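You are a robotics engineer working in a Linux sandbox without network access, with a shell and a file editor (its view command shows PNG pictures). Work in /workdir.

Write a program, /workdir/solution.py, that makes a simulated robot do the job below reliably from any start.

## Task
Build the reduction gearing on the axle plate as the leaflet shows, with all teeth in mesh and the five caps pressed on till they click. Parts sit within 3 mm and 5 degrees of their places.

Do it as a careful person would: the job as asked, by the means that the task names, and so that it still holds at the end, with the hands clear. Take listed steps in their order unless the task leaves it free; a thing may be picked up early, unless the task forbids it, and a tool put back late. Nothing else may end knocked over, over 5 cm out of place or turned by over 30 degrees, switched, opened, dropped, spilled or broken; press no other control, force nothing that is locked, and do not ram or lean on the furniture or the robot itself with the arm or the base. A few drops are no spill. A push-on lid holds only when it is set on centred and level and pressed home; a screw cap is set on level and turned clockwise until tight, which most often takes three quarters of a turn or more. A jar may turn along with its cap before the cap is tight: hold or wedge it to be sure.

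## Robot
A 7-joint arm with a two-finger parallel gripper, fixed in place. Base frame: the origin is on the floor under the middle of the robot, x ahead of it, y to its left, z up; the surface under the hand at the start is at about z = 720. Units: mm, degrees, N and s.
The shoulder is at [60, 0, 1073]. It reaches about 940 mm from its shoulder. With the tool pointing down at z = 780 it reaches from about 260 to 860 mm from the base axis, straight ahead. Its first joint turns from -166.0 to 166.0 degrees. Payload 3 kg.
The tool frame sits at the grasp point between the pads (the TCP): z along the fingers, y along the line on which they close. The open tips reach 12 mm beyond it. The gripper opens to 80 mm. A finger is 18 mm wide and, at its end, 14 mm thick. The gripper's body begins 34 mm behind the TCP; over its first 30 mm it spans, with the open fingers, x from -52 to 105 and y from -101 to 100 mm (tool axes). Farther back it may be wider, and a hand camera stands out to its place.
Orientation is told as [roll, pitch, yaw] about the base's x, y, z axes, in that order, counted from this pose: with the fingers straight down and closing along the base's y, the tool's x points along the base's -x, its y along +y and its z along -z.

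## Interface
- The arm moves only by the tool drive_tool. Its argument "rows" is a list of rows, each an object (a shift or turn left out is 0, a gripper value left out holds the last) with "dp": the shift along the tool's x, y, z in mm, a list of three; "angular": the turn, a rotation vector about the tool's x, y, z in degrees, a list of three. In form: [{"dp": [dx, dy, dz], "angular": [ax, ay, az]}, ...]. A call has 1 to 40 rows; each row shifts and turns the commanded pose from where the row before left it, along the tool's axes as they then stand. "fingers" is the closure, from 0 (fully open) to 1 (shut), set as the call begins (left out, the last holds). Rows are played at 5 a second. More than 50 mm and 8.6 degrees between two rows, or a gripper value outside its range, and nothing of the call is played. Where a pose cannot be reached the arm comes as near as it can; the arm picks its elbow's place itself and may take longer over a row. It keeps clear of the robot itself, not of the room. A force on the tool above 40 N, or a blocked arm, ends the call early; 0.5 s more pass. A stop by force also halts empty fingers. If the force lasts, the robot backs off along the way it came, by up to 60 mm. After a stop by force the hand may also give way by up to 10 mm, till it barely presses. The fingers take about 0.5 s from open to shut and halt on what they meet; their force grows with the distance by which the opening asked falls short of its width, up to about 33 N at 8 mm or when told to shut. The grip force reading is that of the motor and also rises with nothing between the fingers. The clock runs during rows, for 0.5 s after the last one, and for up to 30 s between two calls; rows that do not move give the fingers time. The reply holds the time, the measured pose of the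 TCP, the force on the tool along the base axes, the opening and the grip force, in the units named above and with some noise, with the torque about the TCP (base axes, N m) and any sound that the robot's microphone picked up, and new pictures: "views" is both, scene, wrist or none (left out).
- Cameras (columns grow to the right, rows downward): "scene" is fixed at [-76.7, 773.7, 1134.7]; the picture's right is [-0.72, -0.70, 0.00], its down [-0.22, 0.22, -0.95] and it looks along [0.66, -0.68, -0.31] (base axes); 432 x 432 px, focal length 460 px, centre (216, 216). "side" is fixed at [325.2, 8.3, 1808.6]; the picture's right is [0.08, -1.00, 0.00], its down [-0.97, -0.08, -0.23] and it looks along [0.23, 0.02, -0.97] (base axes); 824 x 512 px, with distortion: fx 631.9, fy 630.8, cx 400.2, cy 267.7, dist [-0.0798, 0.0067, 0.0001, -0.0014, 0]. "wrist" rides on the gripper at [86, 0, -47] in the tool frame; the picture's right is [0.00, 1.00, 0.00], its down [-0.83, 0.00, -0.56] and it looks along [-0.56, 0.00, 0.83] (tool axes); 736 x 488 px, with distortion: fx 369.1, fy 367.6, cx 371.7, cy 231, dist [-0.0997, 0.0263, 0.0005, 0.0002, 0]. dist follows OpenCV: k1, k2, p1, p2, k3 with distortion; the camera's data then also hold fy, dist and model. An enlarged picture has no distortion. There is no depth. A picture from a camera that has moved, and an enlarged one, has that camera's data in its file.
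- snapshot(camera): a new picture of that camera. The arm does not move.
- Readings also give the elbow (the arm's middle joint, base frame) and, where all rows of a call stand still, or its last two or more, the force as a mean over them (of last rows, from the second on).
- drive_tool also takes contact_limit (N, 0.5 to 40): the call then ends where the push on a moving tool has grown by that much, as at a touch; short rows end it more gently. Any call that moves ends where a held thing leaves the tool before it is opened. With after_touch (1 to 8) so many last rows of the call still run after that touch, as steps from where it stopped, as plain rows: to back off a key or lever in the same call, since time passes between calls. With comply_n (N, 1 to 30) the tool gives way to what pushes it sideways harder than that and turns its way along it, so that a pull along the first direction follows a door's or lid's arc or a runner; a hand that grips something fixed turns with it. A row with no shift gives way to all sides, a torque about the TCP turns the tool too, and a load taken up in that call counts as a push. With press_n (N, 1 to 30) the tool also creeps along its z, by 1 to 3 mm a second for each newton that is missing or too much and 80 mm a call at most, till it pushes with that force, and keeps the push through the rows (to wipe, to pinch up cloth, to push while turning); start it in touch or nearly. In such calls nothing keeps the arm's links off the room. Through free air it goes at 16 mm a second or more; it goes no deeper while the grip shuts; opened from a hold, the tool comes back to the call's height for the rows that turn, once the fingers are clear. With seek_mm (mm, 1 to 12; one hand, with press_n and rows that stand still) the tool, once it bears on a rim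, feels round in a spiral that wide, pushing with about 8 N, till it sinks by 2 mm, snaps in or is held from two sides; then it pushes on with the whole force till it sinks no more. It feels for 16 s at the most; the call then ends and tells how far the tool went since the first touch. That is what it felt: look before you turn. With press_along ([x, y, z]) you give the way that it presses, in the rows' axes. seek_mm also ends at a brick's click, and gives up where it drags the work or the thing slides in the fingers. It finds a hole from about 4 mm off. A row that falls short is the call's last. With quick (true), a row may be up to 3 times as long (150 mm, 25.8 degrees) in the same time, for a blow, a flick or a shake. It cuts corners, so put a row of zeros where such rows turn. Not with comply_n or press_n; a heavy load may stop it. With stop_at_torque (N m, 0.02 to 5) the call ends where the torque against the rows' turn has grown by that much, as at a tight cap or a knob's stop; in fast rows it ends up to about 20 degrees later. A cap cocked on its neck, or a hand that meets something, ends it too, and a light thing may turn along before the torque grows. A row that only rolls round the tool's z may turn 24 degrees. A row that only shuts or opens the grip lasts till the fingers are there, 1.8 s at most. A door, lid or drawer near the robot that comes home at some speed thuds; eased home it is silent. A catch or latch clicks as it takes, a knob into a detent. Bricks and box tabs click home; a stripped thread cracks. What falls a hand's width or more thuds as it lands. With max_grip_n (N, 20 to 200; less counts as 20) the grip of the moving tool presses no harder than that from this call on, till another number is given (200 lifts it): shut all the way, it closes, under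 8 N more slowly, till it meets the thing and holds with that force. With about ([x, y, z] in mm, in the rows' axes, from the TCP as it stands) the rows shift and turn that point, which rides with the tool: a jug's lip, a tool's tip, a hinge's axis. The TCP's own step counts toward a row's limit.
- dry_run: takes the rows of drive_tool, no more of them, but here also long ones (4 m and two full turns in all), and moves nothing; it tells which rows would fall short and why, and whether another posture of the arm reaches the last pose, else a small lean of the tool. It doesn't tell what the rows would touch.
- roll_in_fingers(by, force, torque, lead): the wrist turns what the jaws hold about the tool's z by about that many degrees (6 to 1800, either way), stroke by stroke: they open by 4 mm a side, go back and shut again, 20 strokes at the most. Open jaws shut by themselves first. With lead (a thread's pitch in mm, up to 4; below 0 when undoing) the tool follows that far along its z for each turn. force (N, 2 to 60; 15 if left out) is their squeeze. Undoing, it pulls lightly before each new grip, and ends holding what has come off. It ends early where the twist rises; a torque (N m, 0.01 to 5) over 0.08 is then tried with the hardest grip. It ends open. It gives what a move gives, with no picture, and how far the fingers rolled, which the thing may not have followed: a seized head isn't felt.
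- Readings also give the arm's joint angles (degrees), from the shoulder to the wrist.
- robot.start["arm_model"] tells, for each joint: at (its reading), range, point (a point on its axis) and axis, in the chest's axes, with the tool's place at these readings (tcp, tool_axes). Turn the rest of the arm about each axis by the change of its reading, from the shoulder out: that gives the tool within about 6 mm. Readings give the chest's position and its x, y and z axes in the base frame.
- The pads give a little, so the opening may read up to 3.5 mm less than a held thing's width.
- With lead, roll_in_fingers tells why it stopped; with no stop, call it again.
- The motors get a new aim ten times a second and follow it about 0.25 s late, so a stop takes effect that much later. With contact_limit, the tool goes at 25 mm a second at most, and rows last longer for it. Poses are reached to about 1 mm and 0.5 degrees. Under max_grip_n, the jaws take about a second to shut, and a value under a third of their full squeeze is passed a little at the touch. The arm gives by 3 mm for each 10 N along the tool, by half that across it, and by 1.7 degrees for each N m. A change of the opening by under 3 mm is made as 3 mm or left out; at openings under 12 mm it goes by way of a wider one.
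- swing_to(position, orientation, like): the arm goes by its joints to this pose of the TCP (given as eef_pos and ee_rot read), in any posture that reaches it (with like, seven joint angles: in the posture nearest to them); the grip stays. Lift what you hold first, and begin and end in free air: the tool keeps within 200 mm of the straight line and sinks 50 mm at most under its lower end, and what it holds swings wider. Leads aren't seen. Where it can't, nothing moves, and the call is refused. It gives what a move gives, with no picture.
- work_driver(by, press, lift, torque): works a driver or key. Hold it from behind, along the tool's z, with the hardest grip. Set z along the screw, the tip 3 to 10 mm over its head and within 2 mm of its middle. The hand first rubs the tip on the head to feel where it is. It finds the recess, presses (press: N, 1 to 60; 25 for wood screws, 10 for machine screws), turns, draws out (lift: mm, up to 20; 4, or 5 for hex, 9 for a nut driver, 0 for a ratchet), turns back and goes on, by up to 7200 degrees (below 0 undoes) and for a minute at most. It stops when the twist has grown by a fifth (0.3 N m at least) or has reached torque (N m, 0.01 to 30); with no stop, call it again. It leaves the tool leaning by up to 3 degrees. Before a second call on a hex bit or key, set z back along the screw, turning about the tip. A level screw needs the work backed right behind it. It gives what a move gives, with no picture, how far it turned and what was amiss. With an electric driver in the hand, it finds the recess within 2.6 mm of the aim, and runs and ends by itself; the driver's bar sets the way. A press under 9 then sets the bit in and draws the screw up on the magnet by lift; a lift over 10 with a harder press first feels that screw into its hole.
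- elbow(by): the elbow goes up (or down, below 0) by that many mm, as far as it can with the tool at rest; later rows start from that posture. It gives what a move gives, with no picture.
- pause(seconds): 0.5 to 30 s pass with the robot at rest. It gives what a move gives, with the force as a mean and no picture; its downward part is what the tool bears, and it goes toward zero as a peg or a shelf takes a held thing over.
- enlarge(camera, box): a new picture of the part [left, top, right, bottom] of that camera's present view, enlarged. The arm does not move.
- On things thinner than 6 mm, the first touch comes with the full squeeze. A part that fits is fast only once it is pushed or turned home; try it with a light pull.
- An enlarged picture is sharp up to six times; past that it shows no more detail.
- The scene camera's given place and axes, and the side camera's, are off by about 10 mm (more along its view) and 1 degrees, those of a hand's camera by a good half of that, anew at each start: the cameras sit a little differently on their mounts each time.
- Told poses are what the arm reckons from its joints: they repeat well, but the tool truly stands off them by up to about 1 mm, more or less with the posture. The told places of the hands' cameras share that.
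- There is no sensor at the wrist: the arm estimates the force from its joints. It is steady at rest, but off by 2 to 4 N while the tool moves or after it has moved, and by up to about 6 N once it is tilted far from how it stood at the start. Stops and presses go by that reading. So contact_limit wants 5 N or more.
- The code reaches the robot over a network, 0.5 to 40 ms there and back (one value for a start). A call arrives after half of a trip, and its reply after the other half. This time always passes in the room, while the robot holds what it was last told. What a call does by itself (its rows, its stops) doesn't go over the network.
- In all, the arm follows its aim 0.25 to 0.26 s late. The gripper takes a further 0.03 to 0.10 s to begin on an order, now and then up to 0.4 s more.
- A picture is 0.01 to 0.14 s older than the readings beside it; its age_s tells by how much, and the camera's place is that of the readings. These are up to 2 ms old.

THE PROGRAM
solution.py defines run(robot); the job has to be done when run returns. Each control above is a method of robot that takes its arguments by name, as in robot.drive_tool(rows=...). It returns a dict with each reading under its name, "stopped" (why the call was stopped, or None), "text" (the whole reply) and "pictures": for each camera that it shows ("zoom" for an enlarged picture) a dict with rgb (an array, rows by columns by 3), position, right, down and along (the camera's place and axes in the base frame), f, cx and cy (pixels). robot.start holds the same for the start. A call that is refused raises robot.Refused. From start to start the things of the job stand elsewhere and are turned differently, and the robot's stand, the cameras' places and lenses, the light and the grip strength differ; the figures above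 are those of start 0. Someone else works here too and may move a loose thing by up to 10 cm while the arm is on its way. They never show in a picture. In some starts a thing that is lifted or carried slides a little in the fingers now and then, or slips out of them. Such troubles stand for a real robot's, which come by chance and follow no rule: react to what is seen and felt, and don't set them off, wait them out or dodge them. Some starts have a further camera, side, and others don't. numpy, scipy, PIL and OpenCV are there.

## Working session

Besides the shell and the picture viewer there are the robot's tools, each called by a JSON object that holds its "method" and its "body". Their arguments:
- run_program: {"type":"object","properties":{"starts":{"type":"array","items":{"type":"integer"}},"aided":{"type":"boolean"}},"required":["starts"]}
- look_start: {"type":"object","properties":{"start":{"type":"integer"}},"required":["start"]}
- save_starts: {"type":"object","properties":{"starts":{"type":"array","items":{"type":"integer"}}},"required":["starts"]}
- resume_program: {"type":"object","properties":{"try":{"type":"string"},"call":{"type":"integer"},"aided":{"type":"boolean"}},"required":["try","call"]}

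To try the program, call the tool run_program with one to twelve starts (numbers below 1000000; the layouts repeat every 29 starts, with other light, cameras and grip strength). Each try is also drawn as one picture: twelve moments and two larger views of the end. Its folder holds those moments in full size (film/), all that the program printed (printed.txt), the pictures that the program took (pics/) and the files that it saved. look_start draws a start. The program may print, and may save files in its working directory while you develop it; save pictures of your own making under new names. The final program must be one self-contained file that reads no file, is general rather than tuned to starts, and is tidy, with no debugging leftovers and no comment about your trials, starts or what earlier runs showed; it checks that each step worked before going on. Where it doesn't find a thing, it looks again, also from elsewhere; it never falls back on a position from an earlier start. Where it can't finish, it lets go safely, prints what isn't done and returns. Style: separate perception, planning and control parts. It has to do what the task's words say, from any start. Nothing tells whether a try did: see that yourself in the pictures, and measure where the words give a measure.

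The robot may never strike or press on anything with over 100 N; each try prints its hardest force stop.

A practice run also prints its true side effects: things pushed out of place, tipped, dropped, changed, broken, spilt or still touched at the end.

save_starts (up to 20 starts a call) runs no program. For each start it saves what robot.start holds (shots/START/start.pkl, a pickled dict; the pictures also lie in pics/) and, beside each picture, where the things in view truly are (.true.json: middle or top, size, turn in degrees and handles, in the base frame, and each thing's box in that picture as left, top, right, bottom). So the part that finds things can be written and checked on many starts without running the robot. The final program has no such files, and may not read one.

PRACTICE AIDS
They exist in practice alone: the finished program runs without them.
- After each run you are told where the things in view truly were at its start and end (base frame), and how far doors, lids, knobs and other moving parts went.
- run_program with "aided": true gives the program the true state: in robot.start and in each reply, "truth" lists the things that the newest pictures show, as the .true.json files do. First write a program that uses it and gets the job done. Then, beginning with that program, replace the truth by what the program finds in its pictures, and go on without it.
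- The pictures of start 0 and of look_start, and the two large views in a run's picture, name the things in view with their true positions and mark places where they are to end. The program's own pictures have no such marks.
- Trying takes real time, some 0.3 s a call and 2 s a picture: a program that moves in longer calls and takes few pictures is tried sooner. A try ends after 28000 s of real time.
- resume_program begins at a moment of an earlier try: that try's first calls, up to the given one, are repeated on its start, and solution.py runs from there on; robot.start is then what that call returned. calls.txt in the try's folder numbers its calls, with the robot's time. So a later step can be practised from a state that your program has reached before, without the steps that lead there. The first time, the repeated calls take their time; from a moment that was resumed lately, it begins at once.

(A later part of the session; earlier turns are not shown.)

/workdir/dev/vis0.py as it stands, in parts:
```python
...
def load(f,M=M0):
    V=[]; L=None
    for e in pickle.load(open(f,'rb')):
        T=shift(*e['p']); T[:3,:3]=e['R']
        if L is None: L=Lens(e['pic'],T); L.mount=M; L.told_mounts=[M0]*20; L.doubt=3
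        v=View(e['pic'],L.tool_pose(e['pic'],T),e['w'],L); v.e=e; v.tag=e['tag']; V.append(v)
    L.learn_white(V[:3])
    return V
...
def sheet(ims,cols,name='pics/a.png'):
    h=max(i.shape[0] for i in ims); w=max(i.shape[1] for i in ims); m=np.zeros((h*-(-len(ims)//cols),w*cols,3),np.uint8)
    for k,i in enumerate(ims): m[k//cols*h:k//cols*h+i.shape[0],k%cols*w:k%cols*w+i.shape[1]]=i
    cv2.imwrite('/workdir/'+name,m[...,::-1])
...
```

{"method": "run_program", "body": {"starts": [1,3,4,6,7,8,11,13], "aided": true}}

```text
start 1: the program ran to its end; ended at 11 s after 12 calls; force stops 0; side effects: none; picture: runs/008_start1/film.png
truly, at the start (base frame, mm): axle plate middle [680.0, 205.0, 756.0], turned -5.0 degrees; short spacer middle [739.0, 355.0, 725.0], turned 7.0 degrees; short spacer middle [489.0, 383.0, 725.0], turned 122.0 degrees; medium spacer middle [407.0, 206.0, 729.0], turned -155.0 degrees; long spacer middle [540.0, 248.0, 733.0], turned 68.0 degrees; extra long spacer middle [662.0, 310.0, 737.0], turned 144.0 degrees; hand crank middle [401.0, 371.0, 749.0], turned 104.0 degrees; red gear middle [576.0, 84.0, 727.0], turned 94.0 degrees; yellow gear middle [654.0, 73.0, 727.0], turned 15.0 degrees; green gear middle [502.0, 67.0, 727.0], turned -118.0 degrees; blue gear middle [584.0, -87.0, 727.0], turned 92.0 degrees; axle cap middle [429.0, 124.0, 727.0], turned -42.0 degrees; axle cap middle [641.0, -35.0, 727.0], turned 76.0 degrees; axle cap middle [484.0, -82.0, 727.0], turned 102.0 degrees; axle cap middle [646.0, -99.0, 727.0], turned -69.0 degrees; axle cap middle [664.0, -166.0, 727.0], turned 52.0 degrees
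truly, at the end (base frame, mm): axle plate middle [680.0, 205.0, 756.0], turned -5.0 degrees; short spacer middle [739.0, 355.0, 725.0], turned 7.0 degrees; short spacer middle [489.0, 383.0, 725.0], turned 122.0 degrees; medium spacer middle [407.0, 206.0, 729.0], turned -155.0 degrees; long spacer middle [540.0, 248.0, 733.0], turned 68.0 degrees; extra long spacer middle [662.0, 310.0, 737.0], turned 144.0 degrees; hand crank middle [401.0, 371.0, 749.0], turned 104.0 degrees; red gear middle [576.0, 84.0, 727.0], turned 94.0 degrees; yellow gear middle [654.0, 73.0, 727.0], turned 15.0 degrees; green gear middle [502.0, 67.0, 727.0], turned -118.0 degrees; blue gear middle [584.0, -87.0, 727.0], turned 92.0 degrees; axle cap middle [429.0, 124.0, 727.0], turned -42.0 degrees; axle cap middle [641.0, -35.0, 727.0], turned 76.0 degrees; axle cap middle [484.0, -82.0, 727.0], turned 102.0 degrees; axle cap middle [646.0, -99.0, 727.0], turned -69.0 degrees; axle cap middle [664.0, -166.0, 727.0], turned 52.0 degrees

start 3: the program ran to its end; ended at 12 s after 12 calls; force stops 0; side effects: none; picture: runs/008_start3/film.png
truly, at the start (base frame, mm): axle plate middle [486.0, 275.0, 756.0], turned 1.0 degrees; short spacer middle [544.0, 130.0, 725.0], turned -127.0 degrees; short spacer middle [701.0, 273.0, 725.0], turned -19.0 degrees; medium spacer middle [642.0, 609.0, 729.0], turned 0.0 degrees; long spacer middle [501.0, 427.0, 733.0], turned 16.0 degrees; extra long spacer middle [437.0, 371.0, 737.0], turned -153.0 degrees; hand crank middle [811.0, 461.0, 749.0], turned 58.0 degrees; red gear middle [493.0, 146.0, 727.0], turned -180.0 degrees; yellow gear middle [754.0, -67.0, 727.0], turned -30.0 degrees; green gear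 middle [506.0, -45.0, 727.0], turned 131.0 degrees; blue gear middle [617.0, -200.0, 727.0], turned -117.0 degrees; axle cap middle [731.0, 375.0, 727.0], turned 124.0 degrees; axle cap middle [637.0, 75.0, 727.0], turned 126.0 degrees; axle cap middle [726.0, 204.0, 727.0], turned -128.0 degrees; axle cap middle [663.0, -117.0, 727.0], turned -112.0 degrees; axle cap middle [403.0, -5.0, 727.0], turned 73.0 degrees
truly, at the end (base frame, mm): axle plate middle [486.0, 275.0, 756.0], turned 1.0 degrees; short spacer middle [544.0, 130.0, 725.0], turned -127.0 degrees; short spacer middle [701.0, 273.0, 725.0], turned -19.0 degrees; medium spacer middle [642.0, 609.0, 729.0], turned 0.0 degrees; long spacer middle [501.0, 427.0, 733.0], turned 16.0 degrees; extra long spacer middle [437.0, 371.0, 737.0], turned -153.0 degrees; hand crank middle [811.0, 461.0, 749.0], turned 58.0 degrees; red gear middle [493.0, 146.0, 727.0], turned -180.0 degrees; yellow gear middle [754.0, -67.0, 727.0], turned -30.0 degrees; green gear middle [506.0, -45.0, 727.0], turned 131.0 degrees; blue gear middle [617.0, -200.0, 727.0], turned -117.0 degrees; axle cap middle [731.0, 375.0, 727.0], turned 124.0 degrees; axle cap middle [637.0, 75.0, 727.0], turned 126.0 degrees; axle cap middle [726.0, 204.0, 727.0], turned -128.0 degrees; axle cap middle [663.0, -117.0, 727.0], turned -112.0 degrees; axle cap middle [403.0, -5.0, 727.0], turned 73.0 degrees

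start 4: the program ran to its end; ended at 11 s after 12 calls; force stops 0; side effects: none; picture: runs/008_start4/film.png
truly, at the start (base frame, mm): axle plate middle [654.0, 205.0, 756.0], turned -90.0 degrees; short spacer middle [548.0, 262.0, 725.0], turned 101.0 degrees; short spacer middle [782.0, 296.0, 725.0], turned -16.0 degrees; medium spacer middle [789.0, 463.0, 729.0], turned -33.0 degrees; long spacer middle [549.0, 193.0, 733.0], turned 20.0 degrees; extra long spacer middle [744.0, 286.0, 737.0], turned 54.0 degrees; hand crank middle [699.0, 604.0, 749.0], turned -1.0 degrees; red gear middle [797.0, 23.0, 727.0], turned -70.0 degrees; yellow gear middle [613.0, -189.0, 727.0], turned -23.0 degrees; green gear middle [434.0, -43.0, 727.0], turned 130.0 degrees; blue gear middle [765.0, 218.0, 727.0], turned -85.0 degrees; axle cap middle [715.0, -13.0, 727.0], turned 106.0 degrees; axle cap middle [697.0, -115.0, 727.0], turned -90.0 degrees; axle cap middle [476.0, 143.0, 727.0], turned -160.0 degrees; axle cap middle [749.0, 132.0, 727.0], turned 52.0 degrees; axle cap middle [733.0, 65.0, 727.0], turned -127.0 degrees
truly, at the end (base frame, mm): axle plate middle [654.0, 205.0, 756.0], turned -90.0 degrees; short spacer middle [548.0, 262.0, 725.0], turned 101.0 degrees; short spacer middle [782.0, 296.0, 725.0], turned -16.0 degrees; medium spacer middle [789.0, 463.0, 729.0], turned -33.0 degrees; long spacer middle [549.0, 193.0, 733.0], turned 20.0 degrees; extra long spacer middle [744.0, 286.0, 737.0], turned 54.0 degrees; hand crank middle [699.0, 604.0, 749.0], turned -1.0 degrees; red gear middle [797.0, 23.0, 727.0], turned -70.0 degrees; yellow gear middle [613.0, -189.0, 727.0], turned -23.0 degrees; green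 gear middle [434.0, -43.0, 727.0], turned 130.0 degrees; blue gear middle [765.0, 218.0, 727.0], turned -85.0 degrees; axle cap middle [715.0, -13.0, 727.0], turned 106.0 degrees; axle cap middle [697.0, -115.0, 727.0], turned -90.0 degrees; axle cap middle [476.0, 143.0, 727.0], turned -160.0 degrees; axle cap middle [749.0, 132.0, 727.0], turned 52.0 degrees; axle cap middle [733.0, 65.0, 727.0], turned -127.0 degrees

start 6: the program ran to its end; ended at 22 s after 20 calls; force stops 0; side effects: none; picture: runs/008_start6/film.png
truly, at the start (base frame, mm): axle plate middle [602.0, 143.0, 756.0], turned -86.0 degrees; short spacer middle [540.0, 443.0, 727.0], turned 77.0 degrees; short spacer middle [461.0, 157.0, 725.0], turned 22.0 degrees; medium spacer middle [797.0, 236.0, 729.0], turned 171.0 degrees; long spacer middle [565.0, 294.0, 733.0], turned -28.0 degrees; extra long spacer middle [512.0, 55.0, 737.0], turned 130.0 degrees; hand crank middle [754.0, 340.0, 749.0], turned -42.0 degrees; red gear middle [734.0, -141.0, 727.0], turned -98.0 degrees; yellow gear middle [724.0, 25.0, 727.0], turned 0.0 degrees; green gear middle [674.0, -250.0, 727.0], turned 5.0 degrees; blue gear middle [744.0, 151.0, 727.0], turned -130.0 degrees; axle cap middle [783.0, -50.0, 727.0], turned -4.0 degrees; axle cap middle [699.0, 306.0, 727.0], turned 80.0 degrees; axle cap middle [422.0, -87.0, 727.0], turned -12.0 degrees; axle cap middle [752.0, -61.0, 727.0], turned -88.0 degrees; axle cap middle [533.0, -97.0, 727.0], turned 36.0 degrees
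truly, at the end (base frame, mm): axle plate middle [602.0, 143.0, 756.0], turned -86.0 degrees; short spacer middle [540.0, 443.0, 727.0], turned 77.0 degrees; short spacer middle [461.0, 157.0, 725.0], turned 22.0 degrees; medium spacer middle [797.0, 236.0, 729.0], turned 171.0 degrees; long spacer middle [565.0, 294.0, 733.0], turned -28.0 degrees; extra long spacer middle [512.0, 55.0, 737.0], turned 130.0 degrees; hand crank middle [754.0, 340.0, 749.0], turned -42.0 degrees; red gear middle [734.0, -141.0, 727.0], turned -98.0 degrees; yellow gear middle [724.0, 25.0, 727.0], turned 0.0 degrees; green gear middle [674.0, -250.0, 727.0], turned 5.0 degrees; blue gear middle [744.0, 151.0, 727.0], turned -130.0 degrees; axle cap middle [783.0, -50.0, 727.0], turned -4.0 degrees; axle cap middle [699.0, 306.0, 727.0], turned 80.0 degrees; axle cap middle [422.0, -87.0, 727.0], turned -12.0 degrees; axle cap middle [752.0, -61.0, 727.0], turned -88.0 degrees; axle cap middle [533.0, -97.0, 727.0], turned 36.0 degrees

start 7: the program ran to its end; ended at 14 s after 12 calls; force stops 0; side effects: none; picture: runs/008_start7/film.png
truly, at the start (base frame, mm): axle plate middle [649.0, 114.0, 756.0], turned -89.0 degrees; short spacer middle [741.0, 195.0, 725.0], turned 154.0 degrees; short spacer middle [795.0, 422.0, 725.0], turned 51.0 degrees; medium spacer middle [573.0, 444.0, 729.0], turned 175.0 degrees; long spacer middle [486.0, 425.0, 733.0], turned -18.0 degrees; extra long spacer middle [730.0, 434.0, 743.0], turned 154.0 degrees; hand crank middle [625.0, 398.0, 755.0], turned 4.0 degrees; red gear middle [467.0, 122.0, 727.0], turned -36.0 degrees; yellow gear middle [762.0, 85.0, 727.0], turned -144.0 degrees; green gear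 middle [739.0, -96.0, 727.0], turned -78.0 degrees; blue gear middle [485.0, -48.0, 727.0], turned -146.0 degrees; axle cap middle [795.0, -124.0, 727.0], turned 98.0 degrees; axle cap middle [716.0, -168.0, 727.0], turned 90.0 degrees; axle cap middle [809.0, 218.0, 727.0], turned 176.0 degrees; axle cap middle [555.0, -109.0, 727.0], turned -106.0 degrees; axle cap middle [695.0, -323.0, 727.0], turned 133.0 degrees
truly, at the end (base frame, mm): axle plate middle [649.0, 114.0, 756.0], turned -89.0 degrees; short spacer middle [741.0, 195.0, 725.0], turned 154.0 degrees; short spacer middle [795.0, 422.0, 725.0], turned 51.0 degrees; medium spacer middle [573.0, 444.0, 729.0], turned 175.0 degrees; long spacer middle [486.0, 425.0, 733.0], turned -18.0 degrees; extra long spacer middle [730.0, 434.0, 743.0], turned 154.0 degrees; hand crank middle [625.0, 398.0, 755.0], turned 4.0 degrees; red gear middle [467.0, 122.0, 727.0], turned -36.0 degrees; yellow gear middle [762.0, 85.0, 727.0], turned -144.0 degrees; green gear middle [739.0, -96.0, 727.0], turned -78.0 degrees; blue gear middle [485.0, -48.0, 727.0], turned -146.0 degrees; axle cap middle [795.0, -124.0, 727.0], turned 98.0 degrees; axle cap middle [716.0, -168.0, 727.0], turned 90.0 degrees; axle cap middle [809.0, 218.0, 727.0], turned 176.0 degrees; axle cap middle [555.0, -109.0, 727.0], turned -106.0 degrees; axle cap middle [695.0, -323.0, 727.0], turned 133.0 degrees

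start 8: the program ran to its end; ended at 15 s after 12 calls; force stops 0; side effects: none; picture: runs/008_start8/film.png
truly, at the start (base frame, mm): axle plate middle [604.0, 102.0, 756.0], turned -92.0 degrees; short spacer middle [618.0, 343.0, 731.0], turned -22.0 degrees; short spacer middle [506.0, 65.0, 725.0], turned -43.0 degrees; medium spacer middle [617.0, 379.0, 735.0], turned -146.0 degrees; long spacer middle [702.0, 175.0, 733.0], turned -138.0 degrees; extra long spacer middle [493.0, 487.0, 737.0], turned -18.0 degrees; hand crank middle [725.0, 91.0, 749.0], turned -155.0 degrees; red gear middle [594.0, -71.0, 727.0], turned 103.0 degrees; yellow gear middle [398.0, 81.0, 727.0], turned -14.0 degrees; green gear middle [522.0, -109.0, 727.0], turned 88.0 degrees; blue gear middle [720.0, -171.0, 727.0], turned -180.0 degrees; axle cap middle [764.0, 162.0, 727.0], turned 147.0 degrees; axle cap middle [701.0, -65.0, 727.0], turned 165.0 degrees; axle cap middle [506.0, -197.0, 727.0], turned -111.0 degrees; axle cap middle [541.0, -256.0, 727.0], turned -136.0 degrees; axle cap middle [748.0, 42.0, 727.0], turned 24.0 degrees
truly, at the end (base frame, mm): axle plate middle [604.0, 102.0, 756.0], turned -92.0 degrees; short spacer middle [618.0, 343.0, 731.0], turned -22.0 degrees; short spacer middle [506.0, 65.0, 725.0], turned -43.0 degrees; medium spacer middle [617.0, 379.0, 735.0], turned -146.0 degrees; long spacer middle [702.0, 175.0, 733.0], turned -138.0 degrees; extra long spacer middle [493.0, 487.0, 737.0], turned -18.0 degrees; hand crank middle [725.0, 91.0, 749.0], turned -155.0 degrees; red gear middle [594.0, -71.0, 727.0], turned 103.0 degrees; yellow gear middle [398.0, 81.0, 727.0], turned -14.0 degrees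; green gear middle [522.0, -109.0, 727.0], turned 88.0 degrees; blue gear middle [720.0, -171.0, 727.0], turned -180.0 degrees; axle cap middle [764.0, 162.0, 727.0], turned 147.0 degrees; axle cap middle [701.0, -65.0, 727.0], turned 165.0 degrees; axle cap middle [506.0, -197.0, 727.0], turned -111.0 degrees; axle cap middle [541.0, -256.0, 727.0], turned -136.0 degrees; axle cap middle [748.0, 42.0, 727.0], turned 24.0 degrees

start 11: the program ran to its end; ended at 21 s after 19 calls; force stops 0; side effects: none; picture: runs/008_start11/film.png
truly, at the start (base frame, mm): axle plate middle [458.0, 205.0, 756.0], turned 7.0 degrees; short spacer middle [507.0, 451.0, 725.0], turned -108.0 degrees; short spacer middle [580.0, 367.0, 731.0], turned 108.0 degrees; medium spacer middle [770.0, 232.0, 729.0], turned -20.0 degrees; long spacer middle [624.0, 225.0, 733.0], turned -103.0 degrees; extra long spacer middle [566.0, 304.0, 737.0], turned -122.0 degrees; hand crank middle [692.0, 457.0, 733.0], turned -137.0 degrees; red gear middle [788.0, -133.0, 727.0], turned 88.0 degrees; yellow gear middle [608.0, -145.0, 727.0], turned 8.0 degrees; green gear middle [813.0, -62.0, 727.0], turned -86.0 degrees; blue gear middle [470.0, -6.0, 727.0], turned -169.0 degrees; axle cap middle [668.0, 242.0, 727.0], turned 46.0 degrees; axle cap middle [627.0, 185.0, 727.0], turned 48.0 degrees; axle cap middle [594.0, -88.0, 727.0], turned 97.0 degrees; axle cap middle [520.0, -112.0, 727.0], turned 68.0 degrees; axle cap middle [740.0, -57.0, 727.0], turned 106.0 degrees
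truly, at the end (base frame, mm): axle plate middle [458.0, 205.0, 756.0], turned 7.0 degrees; short spacer middle [507.0, 451.0, 725.0], turned -108.0 degrees; short spacer middle [580.0, 367.0, 731.0], turned 108.0 degrees; medium spacer middle [770.0, 232.0, 729.0], turned -20.0 degrees; long spacer middle [624.0, 225.0, 733.0], turned -103.0 degrees; extra long spacer middle [566.0, 304.0, 737.0], turned -122.0 degrees; hand crank middle [692.0, 457.0, 733.0], turned -137.0 degrees; red gear middle [788.0, -133.0, 727.0], turned 88.0 degrees; yellow gear middle [608.0, -145.0, 727.0], turned 8.0 degrees; green gear middle [813.0, -62.0, 727.0], turned -86.0 degrees; blue gear middle [470.0, -6.0, 727.0], turned -169.0 degrees; axle cap middle [668.0, 242.0, 727.0], turned 46.0 degrees; axle cap middle [627.0, 185.0, 727.0], turned 48.0 degrees; axle cap middle [594.0, -88.0, 727.0], turned 97.0 degrees; axle cap middle [520.0, -112.0, 727.0], turned 68.0 degrees; axle cap middle [740.0, -57.0, 727.0], turned 106.0 degrees
refused [699.3021554  461.21590138 844.75567101] 30 -15 it found no way there; nothing moved

start 13: the program ran to its end; ended at 13 s after 12 calls; force stops 0; side effects: none; picture: runs/008_start13/film.png
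truly, at the start (base frame, mm): axle plate middle [573.0, -54.0, 756.0], turned 8.0 degrees; short spacer middle [893.0, 264.0, 725.0], turned -7.0 degrees; short spacer middle [531.0, 237.0, 725.0], turned -14.0 degrees; medium spacer middle [776.0, 75.0, 729.0], turned 58.0 degrees; long spacer middle [717.0, 87.0, 733.0], turned -124.0 degrees; extra long spacer middle [669.0, 402.0, 737.0], turned 118.0 degrees; hand crank middle [845.0, 296.0, 749.0], turned 82.0 degrees; red gear middle [699.0, -393.0, 727.0], turned 111.0 degrees; yellow gear middle [618.0, -420.0, 727.0], turned -115.0 degrees; green gear middle [742.0, -267.0, 727.0], turned 132.0 degrees; blue gear middle [792.0, -67.0, 727.0], turned 25.0 degrees; axle cap middle [848.0, 82.0, 727.0], turned -15.0 degrees; axle cap middle [792.0, 5.0, 727.0], turned -63.0 degrees; axle cap middle [854.0, -24.0, 727.0], turned -67.0 degrees; axle cap middle [815.0, -288.0, 727.0], turned -13.0 degrees; axle cap middle [813.0, -211.0, 727.0], turned 104.0 degrees
truly, at the end (base frame, mm): axle plate middle [573.0, -54.0, 756.0], turned 8.0 degrees; short spacer middle [893.0, 264.0, 725.0], turned -7.0 degrees; short spacer middle [531.0, 237.0, 725.0], turned -14.0 degrees; medium spacer middle [776.0, 75.0, 729.0], turned 58.0 degrees; long spacer middle [717.0, 87.0, 733.0], turned -124.0 degrees; extra long spacer middle [669.0, 402.0, 737.0], turned 118.0 degrees; hand crank middle [845.0, 296.0, 749.0], turned 82.0 degrees; red gear middle [699.0, -393.0, 727.0], turned 111.0 degrees; yellow gear middle [618.0, -420.0, 727.0], turned -115.0 degrees; green gear middle [742.0, -267.0, 727.0], turned 132.0 degrees; blue gear middle [792.0, -67.0, 727.0], turned 25.0 degrees; axle cap middle [848.0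, 82.0, 727.0], turned -15.0 degrees; axle cap middle [792.0, 5.0, 727.0], turned -63.0 degrees; axle cap middle [854.0, -24.0, 727.0], turned -67.0 degrees; axle cap middle [815.0, -288.0, 727.0], turned -13.0 degrees; axle cap middle [813.0, -211.0, 727.0], turned 104.0 degrees
```

```bash
cd /workdir; cat > dev/t3.py <<'E'
from vis0 import *
V=load('runs/008_start6/log.pkl')+load('runs/008_start11/log.pkl')[6:]
sheet([cv2.resize(v.rgb,None,fx=.55,fy=.55,interpolation=cv2.INTER_AREA) for v in V[6:]+V[:6]],4)
E
python3 dev/t3.py
```

```text
(no output)
```

View /workdir/pics/a.png

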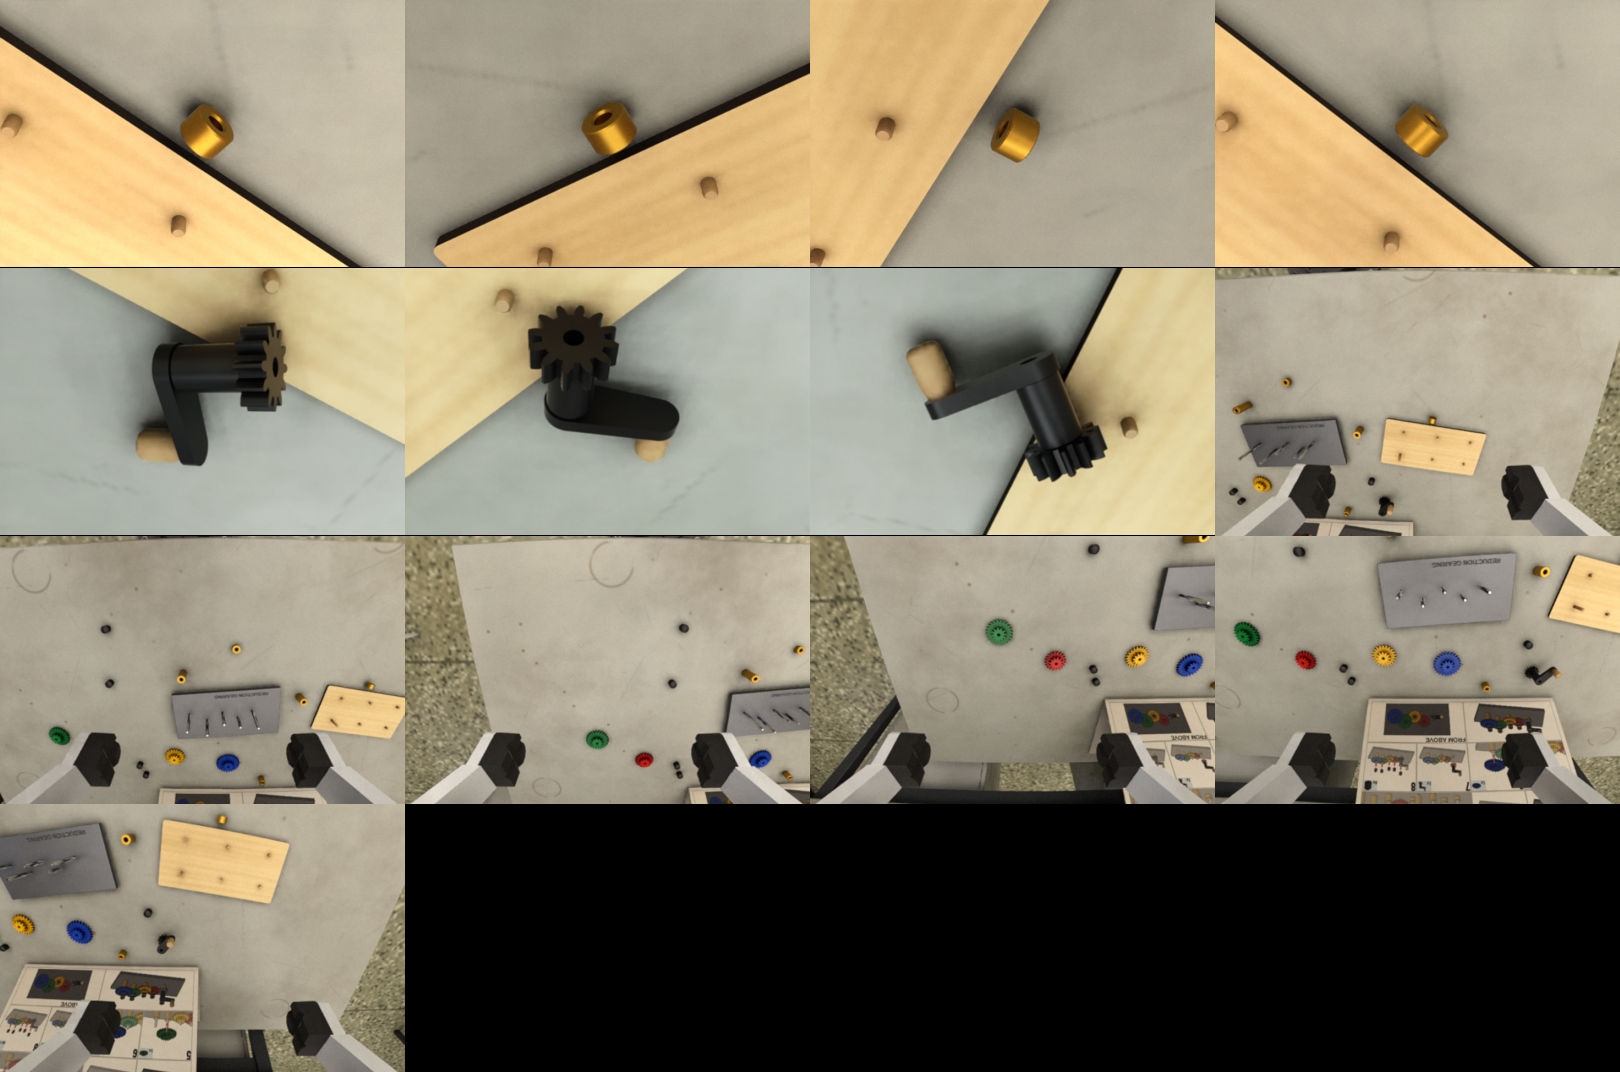

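```bash
cd /workdir && ls -la . src dev runs && cat src/a_geometry.py src/b_models.py
```

```text
.:
total 48
drwxr-xr-x  8 agent agent 4096 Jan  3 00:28 .
drwxr-xr-x 22 root  root  4096 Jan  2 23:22 ..
drwxr-xr-x  2 agent agent 4096 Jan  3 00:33 dev
-rw-r--r--  1 agent agent  617 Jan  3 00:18 mont.py
drwxr-xr-x  2 agent agent 4096 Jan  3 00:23 pics
drwxr-xr-x 18 agent agent 4096 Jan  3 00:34 runs
drwxr-xr-x 17 agent agent 4096 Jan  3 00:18 shots
-rw-r--r--  1 agent agent 3677 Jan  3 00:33 solution.py
drwxr-xr-x  2 agent agent 4096 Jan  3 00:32 src
drwxr-xr-x  3 agent agent 4096 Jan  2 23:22 start0
-rw-r--r--  1 agent agent  812 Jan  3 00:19 tab.py
-rw-r--r--  1 agent agent  624 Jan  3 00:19 tab2.py

dev:
total 76
drwxr-xr-x 2 agent agent 4096 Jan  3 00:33 .
drwxr-xr-x 8 agent agent 4096 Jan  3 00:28 ..
-rw-r--r-- 1 agent agent 2710 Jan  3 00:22 base0.py
-rw-r--r-- 1 agent agent  278 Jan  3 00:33 cal0.pkl
-rw-r--r-- 1 agent agent  278 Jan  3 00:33 cal12.pkl
-rw-r--r-- 1 agent agent  278 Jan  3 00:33 cal8.pkl
-rw-r--r-- 1 agent agent 1395 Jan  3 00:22 e1.py
-rw-r--r-- 1 agent agent  840 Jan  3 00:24 e2.py
-rw-r--r-- 1 agent agent 2404 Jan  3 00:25 e3.py
-rw-r--r-- 1 agent agent 2043 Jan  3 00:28 e4.py
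-rw-r--r-- 1 agent agent  967 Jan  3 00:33 e5.py
-rw-r--r-- 1 agent agent  669 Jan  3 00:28 t1.py
-rw-r--r-- 1 agent agent 1447 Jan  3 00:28 t2.py
-rw-r--r-- 1 agent agent  188 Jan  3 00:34 t3.py
-rw-r--r-- 1 agent agent 1852 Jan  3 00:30 t4.py
-rw-r--r-- 1 agent agent 2020 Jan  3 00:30 t5.py
-rw-r--r-- 1 agent agent 4561 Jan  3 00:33 t6.py
-rw-r--r-- 1 agent agent 2615 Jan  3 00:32 vis0.py

runs:
total 72
drwxr-xr-x 18 agent agent 4096 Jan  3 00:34 .
drwxr-xr-x  8 agent agent 4096 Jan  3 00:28 ..
drwxr-xr-x  4 agent agent 4096 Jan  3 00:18 002_start0
drwxr-xr-x  4 agent agent 4096 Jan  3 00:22 003_start0
drwxr-xr-x  4 agent agent 4096 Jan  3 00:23 004_start0
drwxr-xr-x  4 agent agent 4096 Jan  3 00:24 005_start0
drwxr-xr-x  4 agent agent 4096 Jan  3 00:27 006_start0
drwxr-xr-x  4 agent agent 4096 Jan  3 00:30 007_start0
drwxr-xr-x  4 agent agent 4096 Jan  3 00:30 007_start12
drwxr-xr-x  4 agent agent 4096 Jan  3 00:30 007_start8
drwxr-xr-x  4 agent agent 4096 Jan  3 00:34 008_start1
drwxr-xr-x  4 agent agent 4096 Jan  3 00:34 008_start11
drwxr-xr-x  4 agent agent 4096 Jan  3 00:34 008_start13
drwxr-xr-x  4 agent agent 4096 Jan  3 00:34 008_start3
drwxr-xr-x  4 agent agent 4096 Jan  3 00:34 008_start4
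drwxr-xr-x  4 agent agent 4096 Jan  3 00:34 008_start6
drwxr-xr-x  4 agent agent 4096 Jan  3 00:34 008_start7
drwxr-xr-x  4 agent agent 4096 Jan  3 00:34 008_start8

src:
total 36
drwxr-xr-x 2 agent agent  4096 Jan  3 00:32 .
drwxr-xr-x 8 agent agent  4096 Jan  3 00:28 ..
-rw-r--r-- 1 agent agent  6957 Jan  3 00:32 a_geometry.py
-rw-r--r-- 1 agent agent   523 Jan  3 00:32 b_models.py
-rw-r--r-- 1 agent agent 13588 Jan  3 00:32 c_vision.py
"""Builds the reduction gearing on the axle plate with the hand camera alone.

Parts of this file: geometry and models, perception, planning, control, and the job itself.
Units are mm, degrees and N. A pose is a 4 x 4 matrix; a part's own frame has its origin on
the bore's axis at the part's underside, with z up the bore.
"""
from dataclasses import dataclass, field
from functools import cached_property
from itertools import product

import cv2
import numpy as np
from scipy.optimize import least_squares
from scipy.spatial.transform import Rotation

# ======================================================================================
# Geometry and models
# ======================================================================================

TABLE_Z = 720.0
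UP = np.array([0.0, 0.0, 1.0])
TOOL_DOWN = np.diag([-1.0, 1.0, -1.0, 1.0])


def shift(x=0.0, y=0.0, z=0.0):
    pose = np.eye(4)
    pose[:3, 3] = x, y, z
    return pose


def turn(x=0.0, y=0.0, z=0.0):
    """The rotation by a rotation vector in degrees."""
    pose = np.eye(4)
    pose[:3, :3] = cv2.Rodrigues(np.radians([x, y, z]))[0]
    return pose


def nudge(six):
    return shift(*six[:3]) @ turn(*six[3:6])


def inverse(pose):
    back = np.eye(4)
    back[:3, :3] = pose[:3, :3].T
    back[:3, 3] = -pose[:3, :3].T @ pose[:3, 3]
    return back


def apply(pose, points):
    return np.asarray(points, float) @ pose[:3, :3].T + pose[:3, 3]


def place_of(pose):
    return pose[:3, 3].copy()


def mean_pose(poses):
    mean = np.mean(poses, axis=0)
    left, _, right = np.linalg.svd(mean[:3, :3])
    mean[:3, :3] = left @ right
    return mean


def bearing(vector):
    return float(np.degrees(np.arctan2(vector[1], vector[0])))


def yaw_of(pose):
    return bearing(pose[:3, 1]) - 90.0


def tilt_of(pose):
    return float(np.degrees(np.arccos(np.clip(pose[2, 2], -1, 1))))


def wrap(angle, period=360.0):
    return (angle + period / 2) % period - period / 2


def flat_distance(a, b):
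    return float(np.hypot(a[0] - b[0], a[1] - b[1]))


def circle(radius, count=48):
    angles = np.arange(count) * 2 * np.pi / count
    return radius * np.c_[np.cos(angles), np.sin(angles)]


def subdivide(corners, step):
    """The closed polygon with further corners set in, at most a step apart."""
    corners = np.asarray(corners, float)
    return np.vstack([np.linspace(a, b, int(np.ceil(np.linalg.norm(b - a) / step)), endpoint=False)
                      for a, b in zip(corners, np.roll(corners, -1, axis=0))])


def rectangle(length, width, step):
    return subdivide(np.array([(1, 1), (-1, 1), (-1, -1), (1, -1)]) * (length / 2, width / 2), step)


def toothed(teeth):
    """The outline of a module 2 gear that has a tooth on its x axis."""
    flank = [(teeth - 2.62, 1.62), (teeth - 0.7, 1.56), (teeth + 0.6, 1.24), (teeth + 1.93, 0.53)]
    tooth = [(r, -half / r) for r, half in flank] + [(r, half / r) for r, half in flank[::-1]]
    polar = np.array([(r, a + 2 * np.pi * k / teeth) for k in range(teeth) for r, a in tooth])
    return polar[:, :1] * np.c_[np.cos(polar[:, 1]), np.sin(polar[:, 1])]


def convex_pieces(outline):
    """Corner numbers of the convex pieces of an outline: itself, or a gear's core and teeth."""
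    numbers = np.arange(len(outline))
    outline = outline.astype(np.float32)
    if cv2.contourArea(outline) > 0.98 * cv2.contourArea(cv2.convexHull(outline)):
        return [numbers]
    teeth = numbers.reshape(-1, 8)
    return list(teeth) + [teeth[:, [0, -1]].ravel()]


def rim(outline, z, centre=(0.0, 0.0)):
    """Edge samples (point and direction, six numbers a row) along a level outline."""
    along = np.roll(outline, -1, axis=0) - outline
    level = np.zeros((len(outline), 1))
    return np.hstack([outline + along / 2 + centre, level + z,
                      along / np.linalg.norm(along, axis=1, keepdims=True), level])


class Prism:
    """An upright solid whose outline is star-shaped about its centre."""

    def __init__(self, outline, low, high, centre=(0.0, 0.0)):
        self.outline, self.low, self.high, self.centre = outline, low, high, np.array(centre, float)
        fine = subdivide(outline, 0.4)
        self.radii = np.interp(np.linspace(-np.pi, np.pi, 1441), np.arctan2(fine[:, 1], fine[:, 0]),
                               np.hypot(*fine.T), period=2 * np.pi)
        self.radius = float(self.radii.max())
        self.round = self.radii.min() > 0.95 * self.radius
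        self.rims = np.vstack([rim(outline, z, centre) for z in (low, high)])
        self.corners = np.vstack([np.c_[outline + centre, np.full(len(outline), z)] for z in (low, high)])
        self.pieces = [np.r_[piece, piece + len(outline)] for piece in convex_pieces(outline)]

    def contains(self, points, skin=0.08):
        x, y, z = points[..., 0] - self.centre[0], points[..., 1] - self.centre[1], points[..., 2]
        inside = (z > self.low + skin) & (z < self.high - skin) & (x * x + y * y < self.radius ** 2)
        x, y = x[inside], y[inside]
        index = np.rint((np.arctan2(y, x) + np.pi) * 720 / np.pi).astype(int)
        inside[inside] = np.hypot(x, y) < self.radii[index] - skin
        return inside

    def flanks(self, eye):
        """Edge samples on the two lines along which a round prism turns away from the eye."""
        towards = eye[:2] - self.centre
        distance = np.linalg.norm(towards)
        if not self.round or distance <= self.radius:
            return np.zeros((0, 6))
        angles = np.arctan2(towards[1], towards[0]) + np.arccos(self.radius / distance) * np.array([-1, 1])
        feet = self.centre + self.radius * np.c_[np.cos(angles), np.sin(angles)]
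        heights = np.arange(self.low + 1.0, self.high - 0.5, 1.5)
        return np.array([(*foot, z, 0, 0, 1) for foot in feet for z in heights]).reshape(-1, 6)


class Shape:
    """A rigid thing made of prisms, with further edges (marks) such as the mouth of a bore."""

    SIGHT_STEPS = np.r_[np.arange(0.3, 12, 0.5), np.arange(12, 90, 2.0)]

    def __init__(self, prisms, marks=()):
        self.prisms = prisms
        self.fixed_edges = np.vstack([prism.rims for prism in prisms] + list(marks))
        corners = self.fixed_edges[:, :3]
        self.middle = (corners.min(axis=0) + corners.max(axis=0)) / 2
        self.radius = float(np.linalg.norm(corners - self.middle, axis=1).max())

    def hides(self, points, eye):
        """Which of the points this shape hides from the eye."""
        sight = eye - points
        sight /= np.linalg.norm(sight, axis=1, keepdims=True)
        trail = points[:, None] + sight[:, None] * self.SIGHT_STEPS[:, None]
        hidden = np.zeros(len(points), bool)
        for prism in self.prisms:
            hidden |= prism.contains(trail).any(axis=1)
        return hidden

    def edges_seen_from(self, eye):
        edges = np.vstack([self.fixed_edges] + [prism.flanks(eye) for prism in self.prisms])
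        return edges[~self.hides(edges[:, :3], eye)]
from a_geometry import *  # BUILD
def finger_boxes(opening):
    """The two fingers as boxes (lowest and highest corner) in the tool's frame."""
    half = opening / 2
    boxes = []
    for width, inner, outer, back, front in ((9, 0, 14, -6.5, 12), (10, 4, 20, -14, -6.5), (11, 8, 27, -35, -14)):
        boxes.append((np.array([-width, half + inner, back]), np.array([width, half + outer, front])))
        boxes.append((np.array([-width, -half - outer, back]), np.array([width, -half - inner, front])))
    return boxes
```

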